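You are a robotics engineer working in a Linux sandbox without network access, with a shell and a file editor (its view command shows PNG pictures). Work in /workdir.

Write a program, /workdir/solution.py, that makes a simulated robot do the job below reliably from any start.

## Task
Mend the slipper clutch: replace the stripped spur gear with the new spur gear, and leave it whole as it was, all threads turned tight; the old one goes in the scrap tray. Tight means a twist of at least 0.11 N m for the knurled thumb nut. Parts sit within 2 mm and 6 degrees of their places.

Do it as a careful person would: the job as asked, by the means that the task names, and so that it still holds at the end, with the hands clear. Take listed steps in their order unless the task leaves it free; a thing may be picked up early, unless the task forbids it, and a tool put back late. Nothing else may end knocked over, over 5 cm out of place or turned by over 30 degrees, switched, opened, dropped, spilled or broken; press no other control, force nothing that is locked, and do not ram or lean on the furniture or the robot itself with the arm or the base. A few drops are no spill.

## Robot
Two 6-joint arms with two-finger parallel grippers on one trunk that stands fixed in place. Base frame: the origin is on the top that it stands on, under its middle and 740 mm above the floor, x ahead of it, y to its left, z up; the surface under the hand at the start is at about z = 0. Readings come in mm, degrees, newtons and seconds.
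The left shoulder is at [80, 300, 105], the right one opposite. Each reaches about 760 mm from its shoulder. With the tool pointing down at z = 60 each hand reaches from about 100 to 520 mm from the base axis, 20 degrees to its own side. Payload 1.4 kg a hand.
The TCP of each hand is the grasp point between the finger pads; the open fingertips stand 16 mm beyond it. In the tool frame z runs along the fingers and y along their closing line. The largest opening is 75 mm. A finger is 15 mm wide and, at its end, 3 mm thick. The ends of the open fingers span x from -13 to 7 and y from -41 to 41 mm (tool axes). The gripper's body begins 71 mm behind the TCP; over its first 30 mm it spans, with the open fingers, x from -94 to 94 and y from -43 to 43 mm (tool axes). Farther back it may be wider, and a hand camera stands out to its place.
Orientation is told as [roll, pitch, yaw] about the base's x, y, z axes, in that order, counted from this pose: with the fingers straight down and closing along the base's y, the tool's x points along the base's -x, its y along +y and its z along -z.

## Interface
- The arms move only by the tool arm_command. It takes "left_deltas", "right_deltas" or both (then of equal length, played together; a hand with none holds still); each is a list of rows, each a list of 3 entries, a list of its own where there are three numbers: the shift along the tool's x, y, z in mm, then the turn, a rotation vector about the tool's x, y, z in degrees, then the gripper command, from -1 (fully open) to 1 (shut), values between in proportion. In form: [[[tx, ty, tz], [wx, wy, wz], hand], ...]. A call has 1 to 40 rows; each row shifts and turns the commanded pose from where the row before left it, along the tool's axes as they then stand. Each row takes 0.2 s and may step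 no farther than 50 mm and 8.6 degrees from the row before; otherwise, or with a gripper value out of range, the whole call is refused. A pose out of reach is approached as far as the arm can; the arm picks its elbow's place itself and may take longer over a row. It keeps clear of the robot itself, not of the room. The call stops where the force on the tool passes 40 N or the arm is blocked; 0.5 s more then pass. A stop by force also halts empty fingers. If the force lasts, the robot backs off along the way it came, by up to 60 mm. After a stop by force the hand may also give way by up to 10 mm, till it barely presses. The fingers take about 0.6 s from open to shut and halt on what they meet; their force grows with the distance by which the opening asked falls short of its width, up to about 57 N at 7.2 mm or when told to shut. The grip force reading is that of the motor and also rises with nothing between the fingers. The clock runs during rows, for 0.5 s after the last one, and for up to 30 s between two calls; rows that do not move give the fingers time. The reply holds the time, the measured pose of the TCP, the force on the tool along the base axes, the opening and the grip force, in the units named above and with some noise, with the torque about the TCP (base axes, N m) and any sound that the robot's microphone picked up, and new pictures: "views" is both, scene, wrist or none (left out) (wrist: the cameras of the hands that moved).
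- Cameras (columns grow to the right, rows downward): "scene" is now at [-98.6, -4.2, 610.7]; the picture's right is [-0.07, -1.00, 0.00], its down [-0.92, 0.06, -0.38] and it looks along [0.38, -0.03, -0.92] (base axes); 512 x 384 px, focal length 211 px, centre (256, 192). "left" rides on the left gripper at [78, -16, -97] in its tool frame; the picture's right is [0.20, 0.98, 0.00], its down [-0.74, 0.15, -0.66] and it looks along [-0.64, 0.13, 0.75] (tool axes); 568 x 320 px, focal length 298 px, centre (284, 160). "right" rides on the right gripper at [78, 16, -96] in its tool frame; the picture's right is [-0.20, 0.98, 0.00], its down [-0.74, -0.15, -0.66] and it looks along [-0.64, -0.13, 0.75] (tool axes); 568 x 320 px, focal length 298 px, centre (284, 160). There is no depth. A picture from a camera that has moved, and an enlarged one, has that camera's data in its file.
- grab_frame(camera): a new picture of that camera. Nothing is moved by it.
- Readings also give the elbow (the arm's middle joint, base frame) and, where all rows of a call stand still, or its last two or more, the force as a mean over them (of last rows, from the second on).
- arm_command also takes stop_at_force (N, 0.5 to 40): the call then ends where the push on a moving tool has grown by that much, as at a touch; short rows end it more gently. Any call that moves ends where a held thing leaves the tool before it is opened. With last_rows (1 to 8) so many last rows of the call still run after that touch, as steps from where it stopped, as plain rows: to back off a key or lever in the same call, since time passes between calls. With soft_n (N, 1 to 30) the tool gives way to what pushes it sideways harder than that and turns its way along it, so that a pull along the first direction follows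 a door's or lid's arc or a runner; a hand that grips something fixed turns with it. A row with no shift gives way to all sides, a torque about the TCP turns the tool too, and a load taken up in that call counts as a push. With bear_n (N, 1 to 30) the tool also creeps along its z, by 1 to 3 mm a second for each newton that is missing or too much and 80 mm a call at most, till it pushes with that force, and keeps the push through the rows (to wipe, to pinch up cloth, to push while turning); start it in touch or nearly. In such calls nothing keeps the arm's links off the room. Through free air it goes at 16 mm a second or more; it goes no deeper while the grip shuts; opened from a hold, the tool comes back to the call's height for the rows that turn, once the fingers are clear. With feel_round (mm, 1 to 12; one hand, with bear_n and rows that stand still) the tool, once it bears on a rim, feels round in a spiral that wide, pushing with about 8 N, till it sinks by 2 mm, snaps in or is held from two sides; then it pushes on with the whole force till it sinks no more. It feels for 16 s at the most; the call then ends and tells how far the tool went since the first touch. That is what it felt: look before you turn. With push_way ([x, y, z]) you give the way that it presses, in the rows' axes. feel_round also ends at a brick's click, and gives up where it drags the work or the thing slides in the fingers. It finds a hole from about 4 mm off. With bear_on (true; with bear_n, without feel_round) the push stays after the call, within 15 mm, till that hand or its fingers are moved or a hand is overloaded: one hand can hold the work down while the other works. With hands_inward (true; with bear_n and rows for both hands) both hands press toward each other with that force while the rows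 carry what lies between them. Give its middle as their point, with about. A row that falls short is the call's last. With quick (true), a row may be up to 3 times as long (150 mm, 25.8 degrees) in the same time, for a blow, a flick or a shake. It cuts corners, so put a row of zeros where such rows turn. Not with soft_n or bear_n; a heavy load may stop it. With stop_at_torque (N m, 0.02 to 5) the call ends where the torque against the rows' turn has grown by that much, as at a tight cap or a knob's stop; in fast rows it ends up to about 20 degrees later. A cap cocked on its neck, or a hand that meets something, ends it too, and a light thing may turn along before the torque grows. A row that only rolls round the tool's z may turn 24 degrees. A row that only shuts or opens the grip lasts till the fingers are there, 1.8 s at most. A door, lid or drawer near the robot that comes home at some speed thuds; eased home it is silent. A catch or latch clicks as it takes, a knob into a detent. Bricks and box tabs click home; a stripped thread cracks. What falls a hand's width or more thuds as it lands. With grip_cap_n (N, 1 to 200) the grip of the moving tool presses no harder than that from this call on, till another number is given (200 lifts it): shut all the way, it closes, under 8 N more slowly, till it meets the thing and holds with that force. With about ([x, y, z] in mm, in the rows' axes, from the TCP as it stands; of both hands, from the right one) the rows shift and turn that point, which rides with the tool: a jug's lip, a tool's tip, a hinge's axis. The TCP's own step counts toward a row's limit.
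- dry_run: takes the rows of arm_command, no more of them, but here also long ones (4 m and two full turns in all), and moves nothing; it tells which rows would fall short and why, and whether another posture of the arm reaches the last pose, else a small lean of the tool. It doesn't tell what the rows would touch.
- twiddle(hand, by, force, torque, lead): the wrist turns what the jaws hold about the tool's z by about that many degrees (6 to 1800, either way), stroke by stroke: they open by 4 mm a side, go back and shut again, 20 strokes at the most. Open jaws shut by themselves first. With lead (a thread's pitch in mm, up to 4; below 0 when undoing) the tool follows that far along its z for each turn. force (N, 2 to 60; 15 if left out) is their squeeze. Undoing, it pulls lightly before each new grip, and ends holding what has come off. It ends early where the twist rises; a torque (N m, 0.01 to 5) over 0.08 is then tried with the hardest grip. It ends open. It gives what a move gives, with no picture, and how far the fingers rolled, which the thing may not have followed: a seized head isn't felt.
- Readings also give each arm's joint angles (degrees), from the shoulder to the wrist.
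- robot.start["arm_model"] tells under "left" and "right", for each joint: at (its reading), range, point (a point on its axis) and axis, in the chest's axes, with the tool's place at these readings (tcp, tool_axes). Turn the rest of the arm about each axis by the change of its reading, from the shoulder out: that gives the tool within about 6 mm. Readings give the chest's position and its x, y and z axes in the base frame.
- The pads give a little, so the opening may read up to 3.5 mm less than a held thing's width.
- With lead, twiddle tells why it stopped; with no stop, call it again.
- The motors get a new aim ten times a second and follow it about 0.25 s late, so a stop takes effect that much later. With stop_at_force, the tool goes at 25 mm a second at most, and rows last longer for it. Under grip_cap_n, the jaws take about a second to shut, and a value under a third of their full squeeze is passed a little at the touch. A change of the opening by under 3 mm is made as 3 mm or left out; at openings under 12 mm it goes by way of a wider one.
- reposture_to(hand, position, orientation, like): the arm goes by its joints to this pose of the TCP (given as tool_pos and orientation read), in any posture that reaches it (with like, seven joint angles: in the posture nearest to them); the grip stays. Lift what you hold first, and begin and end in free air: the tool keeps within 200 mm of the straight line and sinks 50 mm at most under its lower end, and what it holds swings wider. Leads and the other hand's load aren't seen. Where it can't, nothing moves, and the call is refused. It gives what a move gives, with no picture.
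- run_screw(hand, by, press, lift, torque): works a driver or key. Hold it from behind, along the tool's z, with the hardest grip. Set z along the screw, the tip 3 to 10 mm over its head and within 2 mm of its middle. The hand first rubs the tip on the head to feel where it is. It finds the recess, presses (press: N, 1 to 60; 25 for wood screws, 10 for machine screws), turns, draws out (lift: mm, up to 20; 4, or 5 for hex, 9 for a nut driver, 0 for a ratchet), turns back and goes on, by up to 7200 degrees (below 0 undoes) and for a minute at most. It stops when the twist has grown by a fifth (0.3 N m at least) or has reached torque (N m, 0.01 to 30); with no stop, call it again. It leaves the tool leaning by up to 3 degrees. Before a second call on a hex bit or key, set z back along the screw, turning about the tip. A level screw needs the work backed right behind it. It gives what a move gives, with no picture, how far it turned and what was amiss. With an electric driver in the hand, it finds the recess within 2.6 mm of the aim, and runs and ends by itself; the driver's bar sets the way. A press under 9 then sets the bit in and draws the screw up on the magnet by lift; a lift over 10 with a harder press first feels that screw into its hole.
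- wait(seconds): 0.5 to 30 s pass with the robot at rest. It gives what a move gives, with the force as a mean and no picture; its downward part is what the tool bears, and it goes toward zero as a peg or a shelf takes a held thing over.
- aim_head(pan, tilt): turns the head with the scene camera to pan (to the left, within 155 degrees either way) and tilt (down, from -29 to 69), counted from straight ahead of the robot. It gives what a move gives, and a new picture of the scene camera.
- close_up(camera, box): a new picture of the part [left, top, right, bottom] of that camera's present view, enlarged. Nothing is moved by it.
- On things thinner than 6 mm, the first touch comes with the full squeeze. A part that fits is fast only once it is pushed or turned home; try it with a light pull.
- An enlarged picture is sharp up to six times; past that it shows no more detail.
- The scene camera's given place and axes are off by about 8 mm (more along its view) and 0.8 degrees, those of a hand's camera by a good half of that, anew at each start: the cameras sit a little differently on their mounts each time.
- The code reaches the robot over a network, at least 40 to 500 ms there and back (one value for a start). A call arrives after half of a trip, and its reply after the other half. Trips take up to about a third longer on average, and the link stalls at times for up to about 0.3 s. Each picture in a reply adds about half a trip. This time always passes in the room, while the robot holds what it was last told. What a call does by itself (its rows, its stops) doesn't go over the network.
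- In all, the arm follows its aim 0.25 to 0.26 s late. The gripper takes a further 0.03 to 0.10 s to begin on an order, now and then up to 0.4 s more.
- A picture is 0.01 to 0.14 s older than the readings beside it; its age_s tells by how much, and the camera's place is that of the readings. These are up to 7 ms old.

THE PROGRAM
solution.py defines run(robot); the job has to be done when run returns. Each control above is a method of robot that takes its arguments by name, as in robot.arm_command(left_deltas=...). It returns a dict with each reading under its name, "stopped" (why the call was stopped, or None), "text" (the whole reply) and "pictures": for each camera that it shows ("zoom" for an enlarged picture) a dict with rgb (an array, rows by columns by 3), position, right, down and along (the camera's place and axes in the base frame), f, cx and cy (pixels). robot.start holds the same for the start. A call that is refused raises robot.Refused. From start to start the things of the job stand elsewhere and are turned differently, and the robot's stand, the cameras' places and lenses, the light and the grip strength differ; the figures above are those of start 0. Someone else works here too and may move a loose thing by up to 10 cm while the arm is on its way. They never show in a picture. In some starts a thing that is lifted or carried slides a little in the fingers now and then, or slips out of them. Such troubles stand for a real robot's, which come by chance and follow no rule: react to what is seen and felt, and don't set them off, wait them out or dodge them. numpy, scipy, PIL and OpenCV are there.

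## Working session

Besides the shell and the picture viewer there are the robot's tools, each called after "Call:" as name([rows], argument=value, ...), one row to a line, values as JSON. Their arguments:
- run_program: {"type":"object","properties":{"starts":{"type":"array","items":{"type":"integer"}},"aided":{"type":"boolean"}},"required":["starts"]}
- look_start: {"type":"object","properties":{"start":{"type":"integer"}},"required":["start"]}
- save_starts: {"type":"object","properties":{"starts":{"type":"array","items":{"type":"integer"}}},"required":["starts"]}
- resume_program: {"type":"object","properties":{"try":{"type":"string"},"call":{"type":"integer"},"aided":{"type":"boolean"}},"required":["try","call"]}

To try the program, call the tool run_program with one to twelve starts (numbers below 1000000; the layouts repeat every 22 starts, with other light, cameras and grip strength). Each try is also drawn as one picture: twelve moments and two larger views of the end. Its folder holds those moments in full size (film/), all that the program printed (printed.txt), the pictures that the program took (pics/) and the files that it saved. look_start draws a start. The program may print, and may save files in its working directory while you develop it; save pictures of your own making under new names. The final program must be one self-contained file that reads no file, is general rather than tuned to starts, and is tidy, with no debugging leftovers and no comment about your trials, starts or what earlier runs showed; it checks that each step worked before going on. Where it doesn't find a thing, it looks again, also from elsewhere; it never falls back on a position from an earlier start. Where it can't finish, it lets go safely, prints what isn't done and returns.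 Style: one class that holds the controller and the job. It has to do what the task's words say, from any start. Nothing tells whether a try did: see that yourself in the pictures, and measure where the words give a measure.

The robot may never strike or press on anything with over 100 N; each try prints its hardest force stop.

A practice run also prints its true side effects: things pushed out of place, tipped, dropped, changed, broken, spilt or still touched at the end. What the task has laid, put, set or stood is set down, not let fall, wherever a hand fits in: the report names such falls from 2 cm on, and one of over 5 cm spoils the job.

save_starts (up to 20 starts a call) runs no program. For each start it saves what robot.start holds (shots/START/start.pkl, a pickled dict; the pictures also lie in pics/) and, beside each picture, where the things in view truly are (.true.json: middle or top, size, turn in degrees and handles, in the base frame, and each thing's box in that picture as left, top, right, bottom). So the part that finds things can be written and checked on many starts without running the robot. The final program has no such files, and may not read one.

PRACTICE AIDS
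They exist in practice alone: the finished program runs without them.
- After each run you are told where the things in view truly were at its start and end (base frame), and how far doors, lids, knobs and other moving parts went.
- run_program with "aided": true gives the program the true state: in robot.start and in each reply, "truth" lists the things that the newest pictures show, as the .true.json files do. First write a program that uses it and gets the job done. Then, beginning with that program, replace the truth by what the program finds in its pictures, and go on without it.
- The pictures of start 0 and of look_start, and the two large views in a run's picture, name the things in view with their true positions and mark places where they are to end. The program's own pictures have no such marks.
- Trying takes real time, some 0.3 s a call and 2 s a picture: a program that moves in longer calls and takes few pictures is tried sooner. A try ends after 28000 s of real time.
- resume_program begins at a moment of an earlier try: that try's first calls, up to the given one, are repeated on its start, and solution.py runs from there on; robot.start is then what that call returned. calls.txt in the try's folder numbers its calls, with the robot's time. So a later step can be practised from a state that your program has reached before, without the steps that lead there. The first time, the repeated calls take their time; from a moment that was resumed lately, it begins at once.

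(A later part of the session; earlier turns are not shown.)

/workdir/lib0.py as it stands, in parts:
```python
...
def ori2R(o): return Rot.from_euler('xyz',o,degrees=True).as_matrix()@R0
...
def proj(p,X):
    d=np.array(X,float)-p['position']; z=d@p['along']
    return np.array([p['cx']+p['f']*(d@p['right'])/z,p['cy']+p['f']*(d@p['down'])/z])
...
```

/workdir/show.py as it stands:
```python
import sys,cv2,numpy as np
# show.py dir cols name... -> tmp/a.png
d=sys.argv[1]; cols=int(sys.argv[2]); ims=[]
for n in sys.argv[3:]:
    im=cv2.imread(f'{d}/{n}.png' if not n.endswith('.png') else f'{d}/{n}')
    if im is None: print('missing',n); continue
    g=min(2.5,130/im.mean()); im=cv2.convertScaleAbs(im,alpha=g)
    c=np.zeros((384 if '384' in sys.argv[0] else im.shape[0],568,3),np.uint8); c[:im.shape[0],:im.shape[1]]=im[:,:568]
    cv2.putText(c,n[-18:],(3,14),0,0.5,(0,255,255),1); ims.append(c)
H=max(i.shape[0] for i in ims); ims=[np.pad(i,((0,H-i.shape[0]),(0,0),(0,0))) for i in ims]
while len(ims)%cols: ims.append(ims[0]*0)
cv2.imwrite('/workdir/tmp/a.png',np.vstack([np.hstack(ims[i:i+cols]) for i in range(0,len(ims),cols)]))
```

Call:
run_program(starts=[1,2,3,4,6,7,8,9,10,12,13,14], aided=true)

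```text
start 1: the program ran to its end; ended at 14 s after 17 calls; force stops 0; side effects: slipper leaflet is still touched; picture: runs/007_start1/film.png
truly, at the start (base frame, mm): new spur gear middle [60.0, -106.0, 24.0], turned -39.0 degrees; gear cover middle [320.0, -136.0, 92.0], turned -45.0 degrees; scrap tray top [467.0, -311.0, 4.0], turned -45.0 degrees; scrap tray middle [467.0, -311.0, 13.0], turned -45.0 degrees; leaflet middle [509.0, 35.0, 133.0], turned -48.0 degrees; peg block middle [101.0, -139.0, 13.0], turned -39.0 degrees
truly, at the end (base frame, mm): new spur gear middle [60.0, -106.0, 24.0], turned -39.0 degrees; gear cover middle [320.0, -136.0, 92.0], turned -45.0 degrees; scrap tray top [467.0, -311.0, 4.0], turned -45.0 degrees; peg block middle [101.0, -139.0, 13.0], turned -39.0 degrees; scrap tray middle [467.0, -311.0, 13.0], turned -45.0 degrees; leaflet middle [503.0, -14.0, 133.0], turned -42.0 degrees
 t 1.8 [230.6, -330.2, 99.3] [0.0, 10.4, -10.2] F [3.8, -0.3, 0.7] T [-0.02, 0.03, 0.03] w 75.0 0.0 [-10.2, -1.9, 0.0, 115.1, 77.2, 90.0, 0.0] None
 t 3.2 [230.1, -330.5, 99.1] [0.0, 10.4, -10.2] F [1.5, 0.6, 0.1] T [0.02, 0.0, 0.02] w 75.0 0.1 [-10.2, -2.0, 0.0, 115.2, 77.2, 90.0, 0.0] None
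 t 5.1 [230.6, -330.5, 99.5] [-0.1, 10.1, -10.2] F [0.6, 0.0, 1.1] T [-0.01, 0.03, 0.02] w 38.1 0.0 [-10.1, -2.2, 0.0, 115.2, 77.1, 90.1, 0.1] None
 t 6.8 [230.2, -330.3, 98.9] [-0.1, 10.2, -10.1] F [1.4, -0.1, 0.6] T [0.02, 0.02, -0.03] w 0.0 44.8 [-10.1, -2.2, 0.0, 115.4, 77.0, 90.1, 0.1] None
 t 8.3 [240.2, 230.0, 101.4] [0.3, 9.9, -10.2] F [1.0, 0.2, 1.2] T [0.02, 0.03, 0.0] w 75.0 0.1 [18.4, 1.7, 0.0, 110.9, 77.3, 88.9, 8.1] None
 t 9.7 [239.8, 230.2, 101.6] [0.3, 9.9, -10.2] F [1.3, -0.2, 0.2] T [0.02, -0.03, -0.03] w 75.0 0.1 [18.4, 1.6, 0.0, 110.9, 77.4, 88.9, 8.0] None
 t 11.5 [239.6, 229.7, 101.6] [0.0, 10.0, -10.2] F [-0.2, 0.2, -0.4] T [-0.01, 0.0, 0.0] w 38.1 0.1 [18.4, 1.6, 0.0, 110.9, 77.4, 88.6, 8.1] None
 t 13.3 [239.6, 229.7, 101.6] [0.0, 10.0, -10.2] F [-0.1, 0.6, 1.0] T [0.0, 0.0, 0.0] w 0.0 45.3 [18.4, 1.6, 0.0, 110.9, 77.4, 88.6, 8.0] None

start 2: the program ran to its end; ended at 16 s after 17 calls; force stops 0; side effects: none; picture: runs/007_start2/film.png
truly, at the start (base frame, mm): new spur gear middle [182.0, 7.0, 24.0], turned -82.0 degrees; gear cover middle [320.0, -207.0, 92.0], turned -45.0 degrees; scrap tray top [467.0, -382.0, 4.0], turned -45.0 degrees; scrap tray middle [467.0, -382.0, 13.0], turned -45.0 degrees; leaflet middle [534.0, -76.0, 133.0], turned -37.0 degrees; peg block middle [189.0, -45.0, 13.0], turned -82.0 degrees
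truly, at the end (base frame, mm): new spur gear middle [182.0, 7.0, 24.0], turned -82.0 degrees; gear cover middle [320.0, -207.0, 92.0], turned -45.0 degrees; scrap tray top [467.0, -382.0, 4.0], turned -45.0 degrees; scrap tray middle [467.0, -382.0, 13.0], turned -45.0 degrees; peg block middle [189.0, -45.0, 13.0], turned -82.0 degrees; leaflet middle [534.0, -76.0, 133.0], turned -37.0 degrees
 t 1.9 [230.6, -330.5, 99.8] [0.3, 10.0, -10.0] F [1.5, -0.5, 1.1] T [-0.01, -0.02, -0.02] w 74.9 0.0 [-10.3, -2.3, 0.0, 115.2, 77.1, 89.8, -0.3] None
 t 3.3 [230.5, -330.4, 99.7] [0.3, 10.0, -10.0] F [2.2, 0.7, -0.2] T [0.03, 0.03, 0.0] w 74.9 0.0 [-10.3, -2.3, 0.0, 115.2, 77.1, 89.8, -0.3] None
 t 5.6 [230.3, -331.0, 99.7] [0.3, 10.1, -10.1] F [0.8, 0.8, 0.3] T [0.0, 0.01, -0.03] w 38.0 0.0 [-10.5, -2.3, 0.0, 115.2, 77.2, 89.8, -0.3] None
 t 7.5 [230.4, -330.7, 99.6] [0.1, 10.1, -10.1] F [0.5, 0.0, -0.3] T [0.0, 0.0, 0.0] w 0.0 41.9 [-10.2, -2.2, 0.0, 115.2, 77.2, 90.0, -0.1] None
 t 9.7 [239.4, 229.6, 100.8] [0.3, 10.0, -9.7] F [3.5, -0.2, 0.7] T [0.02, 0.02, 0.0] w 74.9 0.1 [18.4, 1.7, 0.0, 111.0, 77.3, 88.8, 8.5] None
 t 11.2 [239.1, 229.8, 100.8] [0.3, 10.1, -9.7] F [2.0, 0.1, 1.0] T [0.01, 0.01, 0.01] w 74.9 0.0 [18.4, 1.7, 0.0, 111.0, 77.3, 88.8, 8.5] None
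 t 13.4 [239.0, 229.5, 100.8] [0.1, 10.2, -9.9] F [-0.3, 0.1, -0.4] T [-0.01, -0.05, -0.02] w 38.0 0.1 [18.4, 1.7, 0.0, 111.0, 77.4, 88.6, 8.3] None
 t 15.4 [239.0, 229.5, 100.8] [0.1, 10.2, -9.9] F [-0.8, 1.6, -0.1] T [-0.03, -0.02, -0.01] w 0.0 41.5 [18.4, 1.7, 0.0, 111.0, 77.4, 88.6, 8.3] None

start 3: the program ran to its end; ended at 18 s after 17 calls; force stops 0; side effects: none; picture: runs/007_start3/film.png
truly, at the start (base frame, mm): new spur gear middle [107.0, 29.0, 24.0], turned -35.0 degrees; gear cover middle [355.0, -171.0, 92.0], turned -45.0 degrees; scrap tray top [502.0, -346.0, 4.0], turned -45.0 degrees; scrap tray middle [502.0, -346.0, 13.0], turned -45.0 degrees; leaflet middle [505.0, -9.0, 133.0], turned -54.0 degrees; peg block middle [149.0, -1.0, 13.0], turned -35.0 degrees; notebook middle [14.0, 615.0, 7.0], turned -53.0 degrees
truly, at the end (base frame, mm): new spur gear middle [107.0, 29.0, 24.0], turned -35.0 degrees; gear cover middle [355.0, -171.0, 92.0], turned -45.0 degrees; scrap tray top [502.0, -346.0, 4.0], turned -45.0 degrees; peg block middle [149.0, -1.0, 13.0], turned -35.0 degrees; scrap tray middle [502.0, -346.0, 13.0], turned -45.0 degrees; leaflet middle [505.0, -9.0, 133.0], turned -54.0 degrees
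 t 2.0 [230.0, -330.3, 100.2] [0.1, 10.1, -10.2] F [3.5, 0.2, 0.6] T [0.0, 0.03, -0.03] w 75.0 0.0 [-10.2, -2.4, 0.0, 115.2, 77.3, 89.9, 0.1] None
 t 3.6 [229.7, -330.1, 100.0] [0.1, 10.1, -10.2] F [-0.4, 0.6, -0.7] T [0.0, 0.02, 0.02] w 75.0 0.0 [-10.2, -2.4, 0.0, 115.3, 77.3, 89.9, 0.1] None
 t 6.3 [230.3, -330.2, 99.9] [0.1, 10.2, -10.2] F [-1.1, 0.4, 0.0] T [0.01, -0.02, 0.0] w 38.0 0.0 [-10.2, -2.2, 0.0, 115.1, 77.3, 89.9, 0.0] None
 t 8.7 [230.3, -330.2, 99.9] [0.1, 10.2, -10.2] F [-0.7, -0.2, 0.0] T [0.02, 0.0, 0.02] w 0.0 40.5 [-10.2, -2.2, 0.0, 115.1, 77.3, 89.9, 0.0] None
 t 10.8 [239.2, 231.2, 100.6] [-0.1, 10.1, -10.1] F [2.8, -1.6, 0.9] T [0.03, 0.03, -0.01] w 75.0 0.0 [17.9, 1.6, 0.0, 111.2, 77.2, 88.5, 7.7] None
 t 12.4 [239.0, 230.9, 100.6] [-0.1, 10.1, -10.2] F [0.9, -0.2, -0.4] T [0.02, -0.03, -0.04] w 75.0 0.1 [18.0, 1.6, 0.0, 111.2, 77.2, 88.5, 7.8] None
 t 15.1 [239.0, 231.0, 100.6] [-0.1, 10.1, -10.2] F [-0.5, 0.0, -1.3] T [-0.01, -0.01, -0.01] w 38.0 0.0 [18.1, 1.6, 0.0, 111.2, 77.2, 88.5, 7.7] None
 t 17.4 [239.0, 230.9, 100.6] [-0.1, 10.1, -10.2] F [0.5, 0.2, 0.3] T [-0.02, -0.01, -0.01] w 0.0 40.4 [18.1, 1.6, 0.0, 111.2, 77.2, 88.6, 7.7] None

start 4: the program ran to its end; ended at 14 s after 17 calls; force stops 0; side effects: none; picture: runs/007_start4/film.png
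truly, at the start (base frame, mm): new spur gear middle [143.0, 166.0, 24.0], turned -83.0 degrees; gear cover middle [284.0, -101.0, 92.0], turned -45.0 degrees; scrap tray top [431.0, -276.0, 4.0], turned -45.0 degrees; scrap tray middle [431.0, -276.0, 13.0], turned -45.0 degrees; leaflet middle [551.0, -6.0, 133.0], turned -38.0 degrees; peg block middle [150.0, 114.0, 13.0], turned -83.0 degrees
truly, at the end (base frame, mm): new spur gear middle [143.0, 166.0, 24.0], turned -83.0 degrees; gear cover middle [284.0, -101.0, 92.0], turned -45.0 degrees; scrap tray top [431.0, -276.0, 4.0], turned -45.0 degrees; peg block middle [150.0, 114.0, 13.0], turned -83.0 degrees; scrap tray middle [431.0, -276.0, 13.0], turned -45.0 degrees; leaflet middle [551.0, -6.0, 133.0], turned -38.0 degrees
 t 1.8 [229.5, -326.9, 100.1] [0.1, 10.2, -10.2] F [1.9, 0.0, 0.1] T [-0.02, -0.01, -0.06] w 75.1 0.1 [-9.5, -2.4, 0.0, 115.3, 77.4, 89.8, 0.7] None
 t 3.2 [229.3, -327.0, 100.3] [0.1, 10.1, -10.2] F [1.4, -0.3, 0.8] T [0.04, 0.03, -0.02] w 75.1 0.1 [-9.5, -2.6, 0.0, 115.4, 77.4, 89.8, 0.7] None
 t 5.1 [229.3, -326.9, 100.3] [0.1, 10.2, -10.2] F [-0.4, -0.1, 0.2] T [0.02, -0.02, 0.02] w 38.1 0.0 [-9.5, -2.6, 0.0, 115.4, 77.4, 89.8, 0.7] None
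 t 6.9 [229.2, -326.9, 100.3] [0.1, 10.2, -10.2] F [-0.1, -0.4, -0.3] T [0.01, -0.03, 0.01] w 0.0 39.0 [-9.5, -2.6, 0.0, 115.4, 77.4, 89.8, 0.7] None
 t 8.9 [241.6, 232.9, 102.4] [-0.1, 10.0, -9.8] F [2.4, -0.6, -0.8] T [0.02, -0.03, -0.02] w 75.1 0.0 [17.4, 1.8, 0.0, 110.5, 77.6, 88.6, 7.5] None
 t 10.3 [241.5, 233.1, 102.4] [0.0, 10.1, -9.8] F [1.6, 0.0, -0.5] T [0.03, 0.02, 0.0] w 75.1 0.1 [17.4, 1.8, 0.0, 110.5, 77.6, 88.6, 7.5] None
 t 12.2 [241.6, 233.3, 102.3] [0.0, 10.1, -9.7] F [-0.1, 0.8, -0.8] T [0.0, -0.03, 0.0] w 38.1 0.0 [17.3, 1.8, 0.0, 110.5, 77.6, 88.7, 7.5] None
 t 14.0 [241.6, 233.3, 102.3] [0.0, 10.1, -9.7] F [0.6, 0.3, -0.9] T [-0.03, 0.02, 0.0] w 0.0 39.2 [17.3, 1.8, 0.0, 110.5, 77.6, 88.7, 7.5] None

start 6: the program ran to its end; ended at 17 s after 17 calls; force stops 0; side effects: none; picture: runs/007_start6/film.png
truly, at the start (base frame, mm): new spur gear middle [123.0, 60.0, 24.0], turned -38.0 degrees; gear cover middle [284.0, -171.0, 92.0], turned -45.0 degrees; scrap tray top [431.0, -346.0, 4.0], turned -45.0 degrees; scrap tray middle [431.0, -346.0, 13.0], turned -45.0 degrees; leaflet middle [472.0, 39.0, 133.0], turned -29.0 degrees; peg block middle [164.0, 28.0, 13.0], turned -38.0 degrees
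truly, at the end (base frame, mm): new spur gear middle [123.0, 60.0, 24.0], turned -38.0 degrees; gear cover middle [284.0, -171.0, 92.0], turned -45.0 degrees; scrap tray top [431.0, -346.0, 4.0], turned -45.0 degrees; scrap tray middle [431.0, -346.0, 13.0], turned -45.0 degrees; peg block middle [164.0, 28.0, 13.0], turned -38.0 degrees; leaflet middle [472.0, 39.0, 133.0], turned -29.0 degrees
 t 1.9 [230.2, -329.9, 101.4] [-0.1, 10.0, -9.9] F [2.2, -0.8, 0.8] T [0.02, 0.03, 0.03] w 75.0 0.1 [-9.9, -2.4, 0.0, 115.0, 77.5, 90.1, 0.1] None
 t 3.4 [229.8, -330.3, 101.4] [-0.1, 10.1, -10.0] F [1.7, 0.3, 0.4] T [0.0, -0.02, -0.01] w 75.0 0.0 [-10.0, -2.5, 0.0, 115.0, 77.6, 90.1, 0.0] None
 t 5.7 [229.9, -330.2, 101.4] [-0.1, 10.1, -10.0] F [-0.5, -0.7, -0.3] T [0.0, 0.0, -0.01] w 37.9 0.1 [-10.0, -2.5, 0.0, 115.0, 77.6, 90.1, 0.0] None
 t 7.9 [230.2, -330.2, 101.3] [-0.1, 10.1, -10.0] F [0.6, 0.0, 0.2] T [-0.01, 0.03, -0.02] w 0.0 46.3 [-10.0, -2.4, 0.0, 114.9, 77.6, 90.1, 0.0] None
 t 10.1 [241.1, 231.1, 100.0] [0.2, 10.1, -9.8] F [-0.8, -0.4, 0.5] T [0.03, 0.01, 0.03] w 75.0 0.1 [17.9, 2.0, 0.0, 110.9, 77.2, 88.8, 8.0] None
 t 11.6 [241.0, 231.0, 100.0] [0.2, 10.1, -9.8] F [0.7, -0.1, 0.2] T [-0.02, 0.02, 0.01] w 75.0 0.1 [17.9, 2.0, 0.0, 110.9, 77.2, 88.7, 8.0] None
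 t 14.0 [240.8, 230.6, 100.0] [0.2, 10.1, -9.9] F [1.6, 0.1, 0.3] T [0.01, 0.02, 0.0] w 37.9 0.0 [18.1, 2.0, 0.0, 110.9, 77.2, 88.7, 8.1] None
 t 16.2 [240.9, 230.7, 100.0] [0.2, 10.1, -9.8] F [-1.0, -0.1, 0.3] T [-0.02, 0.01, 0.0] w 0.0 45.5 [18.1, 2.0, 0.0, 110.9, 77.2, 88.7, 8.1] None

start 7: the program ran to its end; ended at 18 s after 17 calls; force stops 0; side effects: slipper leaflet is still touched; picture: runs/007_start7/film.png
truly, at the start (base frame, mm): new spur gear middle [173.0, 27.0, 24.0], turned -73.0 degrees; gear cover middle [355.0, -171.0, 92.0], turned -45.0 degrees; scrap tray top [502.0, -346.0, 4.0], turned -45.0 degrees; scrap tray middle [502.0, -346.0, 13.0], turned -45.0 degrees; leaflet middle [507.0, -7.0, 133.0], turned -40.0 degrees; peg block middle [188.0, -23.0, 13.0], turned -73.0 degrees
truly, at the end (base frame, mm): new spur gear middle [173.0, 27.0, 24.0], turned -73.0 degrees; gear cover middle [355.0, -171.0, 92.0], turned -45.0 degrees; scrap tray top [502.0, -346.0, 4.0], turned -45.0 degrees; peg block middle [188.0, -23.0, 13.0], turned -73.0 degrees; scrap tray middle [502.0, -346.0, 13.0], turned -45.0 degrees; leaflet middle [503.0, -11.0, 133.0], turned -39.0 degrees
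 t 1.9 [228.5, -327.7, 99.4] [0.0, 10.2, -10.3] F [2.3, 0.0, 1.3] T [0.04, 0.03, 0.0] w 75.1 0.0 [-9.6, -2.6, 0.0, 115.7, 77.2, 89.9, 0.7] None
 t 3.4 [228.4, -327.8, 99.6] [0.0, 10.2, -10.2] F [1.0, -0.8, 0.3] T [0.01, 0.02, -0.02] w 75.1 0.0 [-9.6, -2.7, 0.0, 115.7, 77.2, 89.9, 0.6] None
 t 6.0 [228.4, -327.7, 99.5] [0.0, 10.2, -10.3] F [-1.2, 0.1, -0.6] T [-0.02, 0.03, 0.02] w 38.0 0.0 [-9.6, -2.7, 0.0, 115.7, 77.2, 89.9, 0.6] None
 t 8.2 [228.4, -327.7, 99.5] [0.0, 10.2, -10.3] F [-0.8, -0.1, 0.3] T [-0.01, 0.01, 0.02] w 0.0 40.8 [-9.6, -2.7, 0.0, 115.7, 77.2, 89.9, 0.6] None
 t 10.6 [240.4, 230.0, 100.3] [0.0, 9.9, -9.9] F [2.5, -0.6, 0.4] T [0.03, 0.03, -0.01] w 75.1 0.1 [18.1, 1.8, 0.0, 111.0, 77.0, 88.6, 8.1] None
 t 12.2 [240.1, 230.2, 100.4] [0.1, 10.0, -9.9] F [1.8, 0.0, -1.2] T [0.0, 0.03, 0.04] w 75.1 0.1 [18.1, 1.8, 0.0, 111.0, 77.1, 88.7, 8.1] None
 t 14.9 [240.1, 230.4, 100.3] [0.1, 10.0, -9.9] F [-0.3, -0.3, 0.3] T [-0.01, -0.01, 0.01] w 38.0 0.1 [18.1, 1.8, 0.0, 111.0, 77.1, 88.7, 8.1] None
 t 17.1 [240.0, 230.0, 100.3] [0.1, 10.0, -9.9] F [0.7, 1.1, 1.2] T [-0.01, 0.0, -0.01] w 0.0 41.1 [18.2, 1.8, 0.0, 111.0, 77.1, 88.7, 8.2] None

start 8: the program ran to its end; ended at 18 s after 17 calls; force stops 0; side effects: slipper leaflet is still touched; picture: runs/007_start8/film.png
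truly, at the start (base frame, mm): new spur gear middle [84.0, -123.0, 24.0], turned -57.0 degrees; gear cover middle [355.0, -171.0, 92.0], turned -45.0 degrees; scrap tray top [502.0, -346.0, 4.0], turned -45.0 degrees; scrap tray middle [502.0, -346.0, 13.0], turned -45.0 degrees; leaflet middle [490.0, -3.0, 133.0], turned -48.0 degrees; peg block middle [112.0, -166.0, 13.0], turned -57.0 degrees
truly, at the end (base frame, mm): new spur gear middle [84.0, -123.0, 24.0], turned -57.0 degrees; gear cover middle [355.0, -171.0, 92.0], turned -45.0 degrees; scrap tray top [502.0, -346.0, 4.0], turned -45.0 degrees; peg block middle [112.0, -166.0, 13.0], turned -57.0 degrees; scrap tray middle [502.0, -346.0, 13.0], turned -45.0 degrees; leaflet middle [475.0, -12.0, 133.0], turned -43.0 degrees
 t 1.9 [230.6, -330.1, 100.7] [0.1, 10.2, -9.9] F [1.8, -0.6, 0.4] T [0.01, -0.06, 0.0] w 74.9 0.0 [-10.1, -2.2, 0.0, 115.0, 77.4, 89.9, -0.1] None
 t 3.5 [230.3, -330.0, 99.9] [0.1, 10.2, -9.9] F [1.7, -0.6, -0.1] T [0.02, 0.03, 0.01] w 74.9 0.0 [-10.0, -2.2, 0.0, 115.2, 77.3, 89.9, -0.1] None
 t 6.1 [230.3, -330.0, 99.9] [0.1, 10.2, -9.9] F [0.7, -0.2, -0.3] T [-0.01, -0.02, 0.03] w 38.1 0.0 [-10.0, -2.2, 0.0, 115.2, 77.3, 89.9, -0.1] None
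 t 8.5 [230.3, -330.0, 100.0] [0.1, 10.2, -9.9] F [0.1, 0.7, -1.1] T [0.0, -0.02, -0.03] w 0.0 45.2 [-10.0, -2.2, 0.0, 115.1, 77.3, 89.9, -0.1] None
 t 10.9 [240.7, 233.1, 97.6] [0.2, 9.9, -9.8] F [2.3, 0.5, -0.7] T [-0.02, 0.02, 0.01] w 74.9 0.1 [17.6, 1.6, 0.0, 111.7, 76.4, 88.9, 7.7] None
 t 12.6 [240.3, 232.8, 97.7] [0.2, 9.9, -9.9] F [0.3, -0.2, -0.4] T [0.05, 0.0, -0.01] w 74.9 0.0 [17.7, 1.7, 0.0, 111.7, 76.5, 88.9, 7.7] None
 t 15.2 [240.4, 233.0, 97.6] [0.2, 9.9, -9.9] F [0.3, 0.1, -0.7] T [-0.04, -0.01, -0.01] w 38.1 0.1 [17.7, 1.7, 0.0, 111.7, 76.5, 88.9, 7.7] None
 t 17.5 [240.4, 233.0, 97.6] [0.2, 9.9, -9.9] F [-0.5, 0.6, 0.5] T [0.02, 0.03, 0.01] w 0.0 45.4 [17.7, 1.7, 0.0, 111.7, 76.5, 88.9, 7.7] None

start 9: the program ran to its end; ended at 21 s after 17 calls; force stops 0; side effects: none; picture: runs/007_start9/film.png
truly, at the start (base frame, mm): new spur gear middle [127.0, -76.0, 24.0], turned -79.0 degrees; gear cover middle [355.0, -171.0, 92.0], turned -45.0 degrees; scrap tray top [502.0, -346.0, 4.0], turned -45.0 degrees; scrap tray middle [502.0, -346.0, 13.0], turned -45.0 degrees; peg block middle [138.0, -127.0, 13.0], turned -79.0 degrees; leaflet middle [561.0, 26.0, 133.0], turned -53.0 degrees
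truly, at the end (base frame, mm): new spur gear middle [127.0, -76.0, 24.0], turned -79.0 degrees; gear cover middle [355.0, -171.0, 92.0], turned -45.0 degrees; scrap tray top [502.0, -346.0, 4.0], turned -45.0 degrees; peg block middle [138.0, -127.0, 13.0], turned -79.0 degrees; scrap tray middle [502.0, -346.0, 13.0], turned -45.0 degrees; leaflet middle [561.0, 26.0, 133.0], turned -53.0 degrees
 t 2.0 [232.4, -330.1, 100.0] [0.0, 9.6, -10.1] F [2.2, -0.4, 1.1] T [0.01, -0.01, 0.0] w 75.0 0.1 [-10.0, -2.3, 0.0, 115.0, 76.9, 90.0, 0.1] None
 t 3.7 [231.2, -330.0, 100.1] [0.0, 9.7, -10.1] F [0.6, 0.5, 0.9] T [-0.01, -0.01, 0.0] w 75.0 0.1 [-10.0, -2.5, 0.0, 115.2, 76.9, 90.0, 0.1] None
 t 6.9 [231.4, -330.2, 100.0] [0.1, 10.0, -10.3] F [-1.0, 0.0, -0.3] T [-0.02, 0.0, 0.0] w 38.0 0.0 [-10.2, -2.1, 0.0, 115.0, 77.1, 89.9, 0.1] None
 t 9.8 [231.4, -330.2, 100.0] [0.1, 10.0, -10.3] F [0.3, 0.3, 0.0] T [-0.04, 0.02, 0.0] w 0.0 39.1 [-10.2, -2.1, 0.0, 115.0, 77.1, 89.9, 0.1] None
 t 12.2 [238.1, 229.4, 101.0] [0.3, 10.2, -9.9] F [1.7, -0.3, 0.0] T [0.0, -0.01, -0.04] w 75.0 0.1 [18.6, 1.6, 0.0, 111.1, 77.4, 88.7, 8.5] None
 t 14.0 [238.1, 229.6, 100.9] [0.3, 10.2, -9.9] F [0.1, -1.0, 1.0] T [-0.01, 0.01, 0.0] w 75.0 0.1 [18.6, 1.6, 0.0, 111.1, 77.4, 88.8, 8.5] None
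 t 17.3 [238.4, 229.4, 101.1] [0.2, 10.0, -10.0] F [1.7, -1.4, 0.0] T [0.03, -0.03, 0.0] w 38.0 0.1 [18.5, 1.4, 0.0, 111.2, 77.3, 88.7, 8.5] None
 t 19.9 [238.3, 229.4, 101.1] [0.2, 10.0, -10.0] F [0.0, -0.6, -0.4] T [0.01, 0.02, -0.02] w 0.0 38.7 [18.6, 1.4, 0.0, 111.2, 77.3, 88.7, 8.5] None

start 10: the program ran to its end; ended at 16 s after 17 calls; force stops 0; side effects: none; picture: runs/007_start10/film.png
truly, at the start (base frame, mm): new spur gear middle [145.0, -181.0, 24.0], turned -63.0 degrees; gear cover middle [355.0, -171.0, 92.0], turned -45.0 degrees; scrap tray top [502.0, -346.0, 4.0], turned -45.0 degrees; scrap tray middle [502.0, -346.0, 13.0], turned -45.0 degrees; peg block middle [168.0, -227.0, 13.0], turned -63.0 degrees; leaflet middle [497.0, -14.0, 133.0], turned -63.0 degrees
truly, at the end (base frame, mm): new spur gear middle [145.0, -181.0, 24.0], turned -63.0 degrees; gear cover middle [355.0, -171.0, 92.0], turned -45.0 degrees; scrap tray top [502.0, -346.0, 4.0], turned -45.0 degrees; peg block middle [168.0, -227.0, 13.0], turned -63.0 degrees; scrap tray middle [502.0, -346.0, 13.0], turned -45.0 degrees; leaflet middle [497.0, -14.0, 133.0], turned -63.0 degrees
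 t 2.0 [230.1, -330.4, 100.8] [0.1, 10.3, -10.1] F [1.0, -0.6, -0.8] T [-0.06, 0.01, -0.02] w 75.0 0.1 [-10.3, -2.2, 0.0, 114.9, 77.6, 89.9, -0.1] None
 t 3.4 [230.1, -330.5, 100.7] [0.1, 10.3, -10.1] F [0.4, -0.2, 0.5] T [-0.02, 0.02, -0.04] w 75.0 0.1 [-10.2, -2.2, 0.0, 114.9, 77.6, 89.9, -0.1] None
 t 5.6 [230.4, -330.3, 100.2] [0.1, 10.0, -10.0] F [-0.7, 0.5, 0.6] T [0.0, -0.01, 0.01] w 38.1 0.0 [-10.1, -2.4, 0.0, 115.2, 77.2, 90.0, -0.1] None
 t 7.8 [230.4, -330.3, 100.2] [0.1, 10.0, -10.0] F [0.3, -0.2, 0.2] T [0.01, 0.02, -0.02] w 0.0 40.7 [-10.1, -2.4, 0.0, 115.2, 77.2, 89.9, -0.1] None
 t 9.5 [239.5, 230.6, 100.3] [0.3, 10.1, -10.2] F [1.1, -0.1, 0.2] T [0.04, 0.01, -0.03] w 75.0 0.0 [18.4, 1.7, 0.0, 111.1, 77.2, 88.9, 8.0] None
 t 11.0 [239.3, 230.6, 100.3] [0.3, 10.1, -10.3] F [1.7, 0.0, 0.6] T [0.03, 0.03, -0.05] w 75.0 0.1 [18.4, 1.7, 0.0, 111.1, 77.2, 88.9, 8.0] None
 t 13.2 [239.9, 230.5, 100.4] [0.3, 10.1, -10.0] F [-0.9, 0.6, 0.2] T [0.0, -0.01, -0.01] w 38.1 0.0 [18.3, 1.8, 0.0, 111.0, 77.2, 88.9, 8.2] None
 t 15.2 [239.7, 230.1, 100.4] [0.3, 10.1, -10.1] F [-0.2, 0.3, -0.4] T [0.02, 0.02, -0.05] w 0.0 41.0 [18.4, 1.8, 0.0, 111.0, 77.2, 88.9, 8.2] None

start 12: the program ran to its end; ended at 15 s after 17 calls; force stops 0; side effects: none; picture: runs/007_start12/film.png
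truly, at the start (base frame, mm): new spur gear middle [56.0, -126.0, 24.0], turned -35.0 degrees; gear cover middle [320.0, -207.0, 92.0], turned -45.0 degrees; scrap tray top [467.0, -382.0, 4.0], turned -45.0 degrees; scrap tray middle [467.0, -382.0, 13.0], turned -45.0 degrees; leaflet middle [592.0, -110.0, 133.0], turned -52.0 degrees; peg block middle [98.0, -156.0, 13.0], turned -35.0 degrees
truly, at the end (base frame, mm): new spur gear middle [56.0, -126.0, 24.0], turned -35.0 degrees; gear cover middle [320.0, -207.0, 92.0], turned -45.0 degrees; scrap tray top [467.0, -382.0, 4.0], turned -45.0 degrees; peg block middle [98.0, -156.0, 13.0], turned -35.0 degrees; scrap tray middle [467.0, -382.0, 13.0], turned -45.0 degrees; leaflet middle [592.0, -110.0, 133.0], turned -52.0 degrees
 t 1.8 [231.1, -329.9, 100.3] [0.0, 9.9, -10.1] F [0.7, -0.4, 1.3] T [0.02, -0.04, -0.02] w 75.0 0.0 [-10.1, -2.3, 0.0, 115.1, 77.2, 89.9, 0.0] None
 t 3.3 [231.0, -329.8, 100.3] [0.1, 10.0, -10.1] F [0.8, -0.5, -0.4] T [-0.04, -0.04, -0.01] w 75.0 0.0 [-10.1, -2.3, 0.0, 115.1, 77.2, 89.9, 0.0] None
 t 5.4 [231.2, -330.2, 101.0] [0.1, 9.9, -10.1] F [-0.6, -0.3, -1.1] T [0.0, 0.02, -0.01] w 38.1 0.1 [-10.1, -2.3, 0.0, 114.9, 77.3, 89.9, 0.0] None
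 t 7.3 [230.3, -330.0, 100.6] [0.1, 9.9, -10.1] F [1.2, -0.2, 0.8] T [-0.01, -0.02, -0.01] w 0.0 38.3 [-10.0, -2.5, 0.0, 115.1, 77.3, 89.9, 0.0] None
 t 9.4 [236.9, 228.8, 100.2] [0.1, 10.1, -9.8] F [3.1, -1.3, 1.1] T [0.05, -0.01, 0.04] w 75.0 0.0 [18.6, 1.1, 0.0, 111.7, 77.1, 88.5, 8.7] None
 t 10.9 [236.8, 228.8, 99.8] [0.0, 10.1, -9.9] F [3.0, -1.1, 0.6] T [0.02, 0.0, 0.02] w 75.0 0.0 [18.6, 1.2, 0.0, 111.8, 77.0, 88.5, 8.6] None
 t 13.0 [236.8, 228.8, 99.8] [0.0, 10.1, -9.9] F [0.7, 0.4, 0.3] T [-0.01, -0.02, -0.01] w 38.1 0.1 [18.6, 1.2, 0.0, 111.8, 77.0, 88.5, 8.6] None
 t 14.9 [236.9, 228.8, 99.8] [0.0, 10.1, -9.9] F [0.2, -0.2, 0.6] T [0.0, 0.03, 0.04] w 0.0 38.9 [18.6, 1.2, 0.0, 111.8, 77.0, 88.5, 8.6] None

start 13: the program ran to its end; ended at 17 s after 17 calls; force stops 0; side effects: none; picture: runs/007_start13/film.png
truly, at the start (base frame, mm): new spur gear middle [186.0, 41.0, 24.0], turned -76.0 degrees; gear cover middle [320.0, -207.0, 92.0], turned -45.0 degrees; scrap tray top [467.0, -382.0, 4.0], turned -45.0 degrees; scrap tray middle [467.0, -382.0, 13.0], turned -45.0 degrees; leaflet middle [564.0, -51.0, 133.0], turned -39.0 degrees; peg block middle [198.0, -10.0, 13.0], turned -76.0 degrees
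truly, at the end (base frame, mm): new spur gear middle [186.0, 41.0, 24.0], turned -76.0 degrees; gear cover middle [320.0, -207.0, 92.0], turned -45.0 degrees; scrap tray top [467.0, -382.0, 4.0], turned -45.0 degrees; scrap tray middle [467.0, -382.0, 13.0], turned -45.0 degrees; peg block middle [198.0, -10.0, 13.0], turned -76.0 degrees; leaflet middle [564.0, -51.0, 133.0], turned -39.0 degrees; notebook middle [-21.0, 580.0, 7.0], turned -53.0 degrees
 t 1.9 [228.6, -329.2, 100.2] [0.0, 9.9, -10.0] F [1.9, -0.7, 0.4] T [0.02, -0.01, 0.03] w 74.9 0.1 [-9.8, -2.8, 0.0, 115.6, 77.2, 90.0, 0.2] None
 t 3.4 [228.7, -329.7, 100.0] [0.0, 10.0, -10.0] F [-0.5, -0.2, -1.2] T [0.03, 0.01, -0.01] w 74.9 0.0 [-10.0, -2.7, 0.0, 115.6, 77.2, 90.0, 0.1] None
 t 6.0 [228.7, -329.6, 100.1] [0.0, 10.0, -10.0] F [-0.6, 0.1, 0.7] T [0.03, -0.02, 0.0] w 38.0 0.1 [-9.9, -2.7, 0.0, 115.6, 77.2, 90.0, 0.1] None
 t 8.0 [228.8, -329.8, 100.1] [0.0, 10.0, -10.0] F [0.6, 0.2, -0.2] T [0.01, 0.05, -0.03] w 0.0 44.9 [-10.0, -2.7, 0.0, 115.6, 77.2, 90.0, 0.0] None
 t 10.2 [239.8, 231.0, 100.7] [0.0, 10.3, -9.8] F [2.5, -0.4, 0.4] T [0.04, 0.0, 0.04] w 74.9 0.0 [18.0, 1.9, 0.0, 110.9, 77.4, 88.6, 8.0] None
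 t 11.7 [239.8, 230.2, 100.0] [0.0, 10.2, -10.0] F [1.6, -0.1, 1.4] T [0.02, 0.02, 0.03] w 74.9 0.0 [18.2, 1.9, 0.0, 111.0, 77.2, 88.6, 8.1] None
 t 14.1 [239.9, 230.3, 99.9] [0.1, 10.2, -9.9] F [0.2, 0.0, 0.1] T [-0.01, -0.02, -0.02] w 38.0 0.1 [18.1, 1.9, 0.0, 111.0, 77.2, 88.6, 8.1] None
 t 16.1 [239.9, 230.4, 99.9] [0.1, 10.2, -9.9] F [-1.0, 0.7, -0.4] T [-0.03, -0.06, 0.01] w 0.0 44.8 [18.1, 1.9, 0.0, 111.0, 77.2, 88.6, 8.1] None

start 14: the program ran to its end; ended at 13 s after 17 calls; force stops 0; side effects: none; picture: runs/007_start14/film.png
truly, at the start (base frame, mm): new spur gear middle [177.0, 37.0, 24.0], turned -38.0 degrees; gear cover middle [355.0, -171.0, 92.0], turned -45.0 degrees; scrap tray top [502.0, -346.0, 4.0], turned -45.0 degrees; scrap tray middle [502.0, -346.0, 13.0], turned -45.0 degrees; peg block middle [218.0, 5.0, 13.0], turned -38.0 degrees; leaflet middle [590.0, -23.0, 133.0], turned -26.0 degrees
truly, at the end (base frame, mm): new spur gear middle [177.0, 37.0, 24.0], turned -38.0 degrees; gear cover middle [355.0, -171.0, 92.0], turned -45.0 degrees; scrap tray top [502.0, -346.0, 4.0], turned -45.0 degrees; peg block middle [218.0, 5.0, 13.0], turned -38.0 degrees; scrap tray middle [502.0, -346.0, 13.0], turned -45.0 degrees; leaflet middle [590.0, -23.0, 133.0], turned -26.0 degrees
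 t 1.8 [231.5, -328.1, 99.7] [0.2, 10.0, -10.0] F [2.5, -0.6, -0.1] T [-0.03, -0.02, -0.03] w 75.0 0.1 [-9.6, -2.2, 0.0, 115.1, 77.1, 89.8, 0.4] None
 t 3.1 [231.5, -328.1, 99.7] [0.2, 10.0, -10.0] F [0.9, 0.0, 0.2] T [-0.01, 0.0, -0.05] w 75.0 0.1 [-9.6, -2.2, 0.0, 115.1, 77.1, 89.8, 0.4] None
 t 4.9 [231.5, -328.1, 99.6] [0.2, 10.0, -10.0] F [-0.4, 0.0, 0.1] T [0.0, 0.0, 0.03] w 38.0 0.0 [-9.6, -2.2, 0.0, 115.1, 77.1, 89.7, 0.4] None
 t 6.6 [231.5, -328.1, 99.6] [0.2, 10.0, -10.0] F [-0.3, 0.3, -0.5] T [-0.01, 0.02, 0.04] w 0.0 43.6 [-9.6, -2.2, 0.0, 115.1, 77.1, 89.7, 0.4] None
 t 8.4 [240.2, 230.2, 101.5] [0.3, 9.8, -9.8] F [1.4, 0.4, 0.8] T [0.03, 0.02, -0.02] w 75.0 0.1 [18.3, 1.6, 0.0, 110.9, 77.3, 88.9, 8.3] None
 t 9.8 [239.6, 230.0, 101.7] [0.0, 10.0, -9.8] F [-0.1, -0.6, -0.2] T [0.04, -0.02, 0.0] w 75.0 0.0 [18.2, 1.6, 0.0, 110.9, 77.4, 88.6, 8.2] None
 t 11.6 [239.6, 230.1, 101.7] [0.1, 10.0, -9.8] F [0.5, -0.6, -0.1] T [0.03, -0.02, -0.03] w 38.0 0.1 [18.2, 1.6, 0.0, 110.9, 77.4, 88.6, 8.2] None
 t 13.3 [240.1, 230.0, 101.7] [0.1, 10.0, -9.8] F [-0.3, 0.9, -0.5] T [-0.01, -0.01, 0.02] w 0.0 42.8 [18.2, 1.7, 0.0, 110.7, 77.4, 88.6, 8.2] None
```

```bash
cd /workdir; python3 show.py runs/007_start2 3 right75z right37z right0z left75z left37z left0z; cp tmp/a.png tmp/b.png;  python3 show.py runs/007_start1 2 right75 left75 s ../007_start8/s
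```

```text
(no output)
```

View /workdir/tmp/b.png

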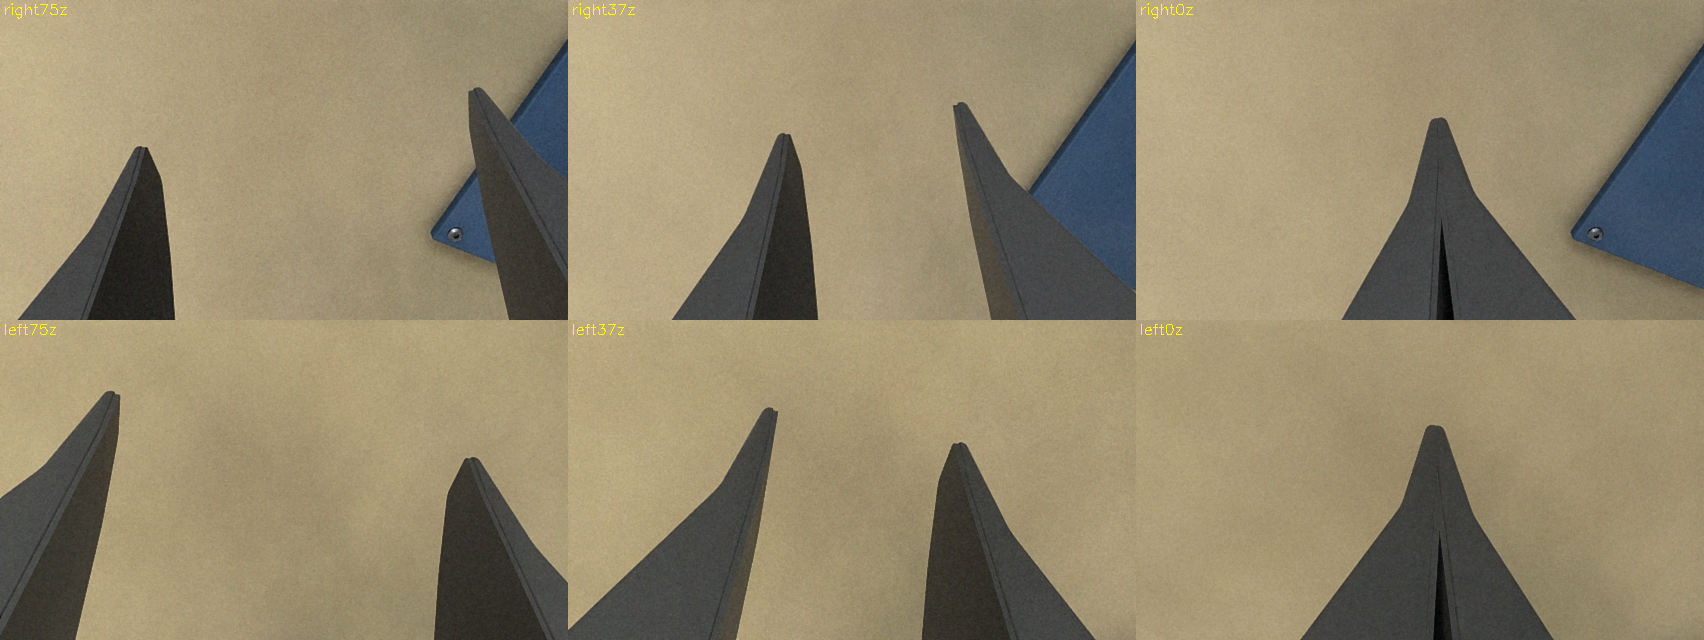

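View /workdir/tmp/a.png

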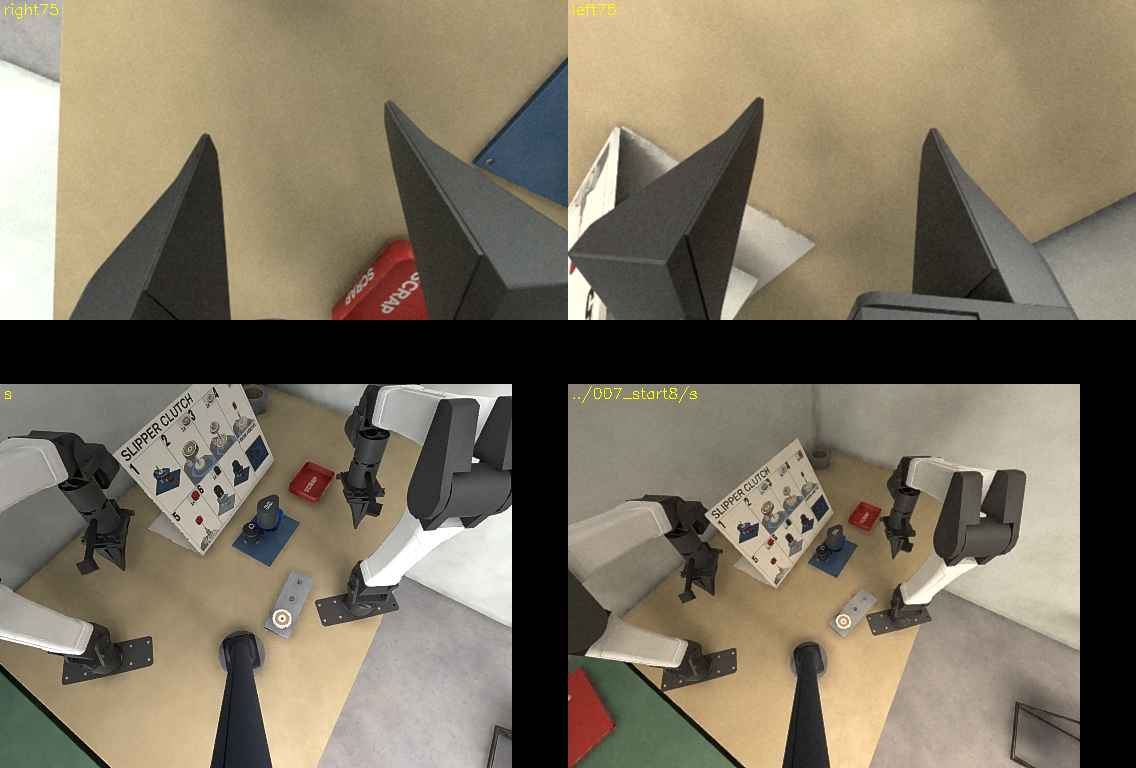

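```bash
cd /workdir; cat > t2.py <<'EOF'
import pickle,numpy as np,cv2
from lib0 import *
from scipy.optimize import least_squares
np.set_printoptions(precision=2,suppress=True,linewidth=150)
def load(s,h,n):
    D=pickle.load(open(f'runs/007_start{s}/{h}{n}z.pkl','rb'));p=dict(D['pic']);R=ori2R(D['last'][h+'_orientation']);t=np.array(D['last'][h+'_tool_pos'])
    p['position']=R.T@(p['position']-t)
    for k in ('right','down','along'): p[k]=R.T@p[k]
    return p,D['last'][h+'_gripper_width']
def mask(p):
    g=cv2.GaussianBlur(p['rgb'].astype(np.float32),(0,0),0.8)
    r=g[...,0]; bg=np.percentile(r,70); 
    m=(r<0.68*bg)&(g[...,2]<1.25*g[...,0]+3)
    m=cv2.morphologyEx(m.astype(np.uint8),cv2.MORPH_OPEN,np.ones((3,3)))
    return m
def tips(m,two):
    n,l,st,_=cv2.connectedComponentsWithStats(m); out=[]
    for i in np.argsort(-st[1:,4])[:2 if two else 1]+1:
        ys,xs=np.nonzero(l==i); y=ys.min(); out.append((xs[ys<=y+3].mean(),y))
    return sorted(out)
if __name__=='__main__':
  for h in ('right','left'):
    A=[]
    for s in [1,2,3,4,6,7,8,9,10,12,13,14]:
        obs=[]
        for n in (75,37,0):
            p,w=load(s,h,n); T=tips(mask(p),n>0)
            obs+=[(p,t,sg,w) for t,sg in zip(T,(-1,1) if n else (0,))]
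        def res(x): return np.concatenate([proj(p,x[:3]+[0,sg*(w/2+x[3]),0])-t for p,t,sg,w in obs])
        r=least_squares(res,[0,0,16,1.],loss='soft_l1'); 
        if np.abs(r.fun).max()<3: A.append(r.x)
        print(h,s,r.x,np.abs(r.fun).max().round(1))
    print(np.mean(A,0),np.std(A,0))
EOF
python3 t2.py
```

```text
right 1 [10.5   6.14  8.17  1.42] 2.0
right 2 [-407520.87  -10173.72  625874.78  250651.54] 74.9
right 3 [ 2.19 -4.3  15.45  1.5 ] 0.9
right 4 [-0.15 -4.99 13.76  1.51] 0.3
right 6 [ 43.4    9.68 -39.51  -8.52] 76.7
right 7 [ 9.15  1.29 14.32  1.63] 1.7
right 8 [ 3.77 -5.16 19.84  1.43] 1.9
right 9 [13.75  5.18 15.84  1.69] 1.2
right 10 [ 7.35  5.8  11.86  1.56] 2.2
right 12 [-880.24   63.62 1691.09  572.48] 189.1
right 13 [-3944.96  -336.76  6646.22  2883.31] 79.0
right 14 [ 6.32 -3.4  11.75  1.62] 1.0
[ 6.61  0.07 13.87  1.55] [4.28 4.76 3.23 0.09]
left 1 [ 9.37 -3.12 17.15  1.74] 0.6
left 2 [ 6.54  2.47 15.37  1.6 ] 2.1
left 3 [ 2.51 -0.45 12.23  1.7 ] 1.0
left 4 [ 6.79 -0.91 10.4   1.58] 0.7
left 6 [ 4.32  2.63 14.75  1.69] 1.3
left 7 [ 1.49 -2.94 14.28  1.57] 1.0
left 8 [ 1.47  1.42 28.06  1.48] 1.2
left 9 [ 1.62  6.37 14.5   1.65] 0.8
left 10 [11.07 -1.88 12.54  1.54] 0.9
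left 12 [ 6.19 -3.92 16.37  1.4 ] 1.2
left 13 [ 6.38 -0.26  8.83  1.49] 1.3
left 14 [12.42  2.94 13.11  1.7 ] 2.0
[ 5.85  0.2  14.8   1.59] [3.58 2.92 4.6  0.1 ]
```

```bash
cd /workdir; cat > t3.py <<'EOF'
from t2 import *
out=[]
for h,s,x in (('left',4,[6.79,-0.91,10.4]),('left',6,[4.32,2.63,14.75]),('right',4,[-0.15,-4.99,13.76])):
    p,w=load(s,h,75); p['position']=p['position']-(np.array(x)-[6.5,0,15.7])
    D=pickle.load(open(f'runs/007_start{s}/{h}75.pkl','rb'))['pic']; q=dict(p); q.update(rgb=D['rgb'],f=D['f'],cx=D['cx'],cy=D['cy'])
    sg=1 if h=='left' else -1
    X,Zz=np.meshgrid(np.arange(-50,30,0.2),np.arange(-65,25,0.2))
    P=np.stack([X,np.full_like(X,sg*w/2),Zz],-1)
    def samp(p):
        d=P-p['position'];z=d@p['along']
        u=(p['cx']+p['f']*(d@p['right'])/z).astype(np.float32);v=(p['cy']+p['f']*(d@p['down'])/z).astype(np.float32)
        return cv2.remap(p['rgb'][:,:,::-1].copy(),u,v,1)
    a=samp(p);b=samp(q);a=np.where(a.sum(-1,keepdims=True)>0,a,b);a=cv2.convertScaleAbs(a,alpha=1.8)
    for xx in range(-50,30,10): cv2.line(a,(int((xx+50)*5),0),(int((xx+50)*5),450),(0,255,0) if xx==0 else (0,90,0),1)
    for zz in range(-60,25,10): cv2.line(a,(0,int((zz+65)*5)),(400,int((zz+65)*5)),(0,255,0) if zz==0 else (0,90,0),1)
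    out.append(a)
cv2.imwrite('tmp/a.png',np.hstack(out))
EOF
python3 t3.py
```

```text
(no output)
```

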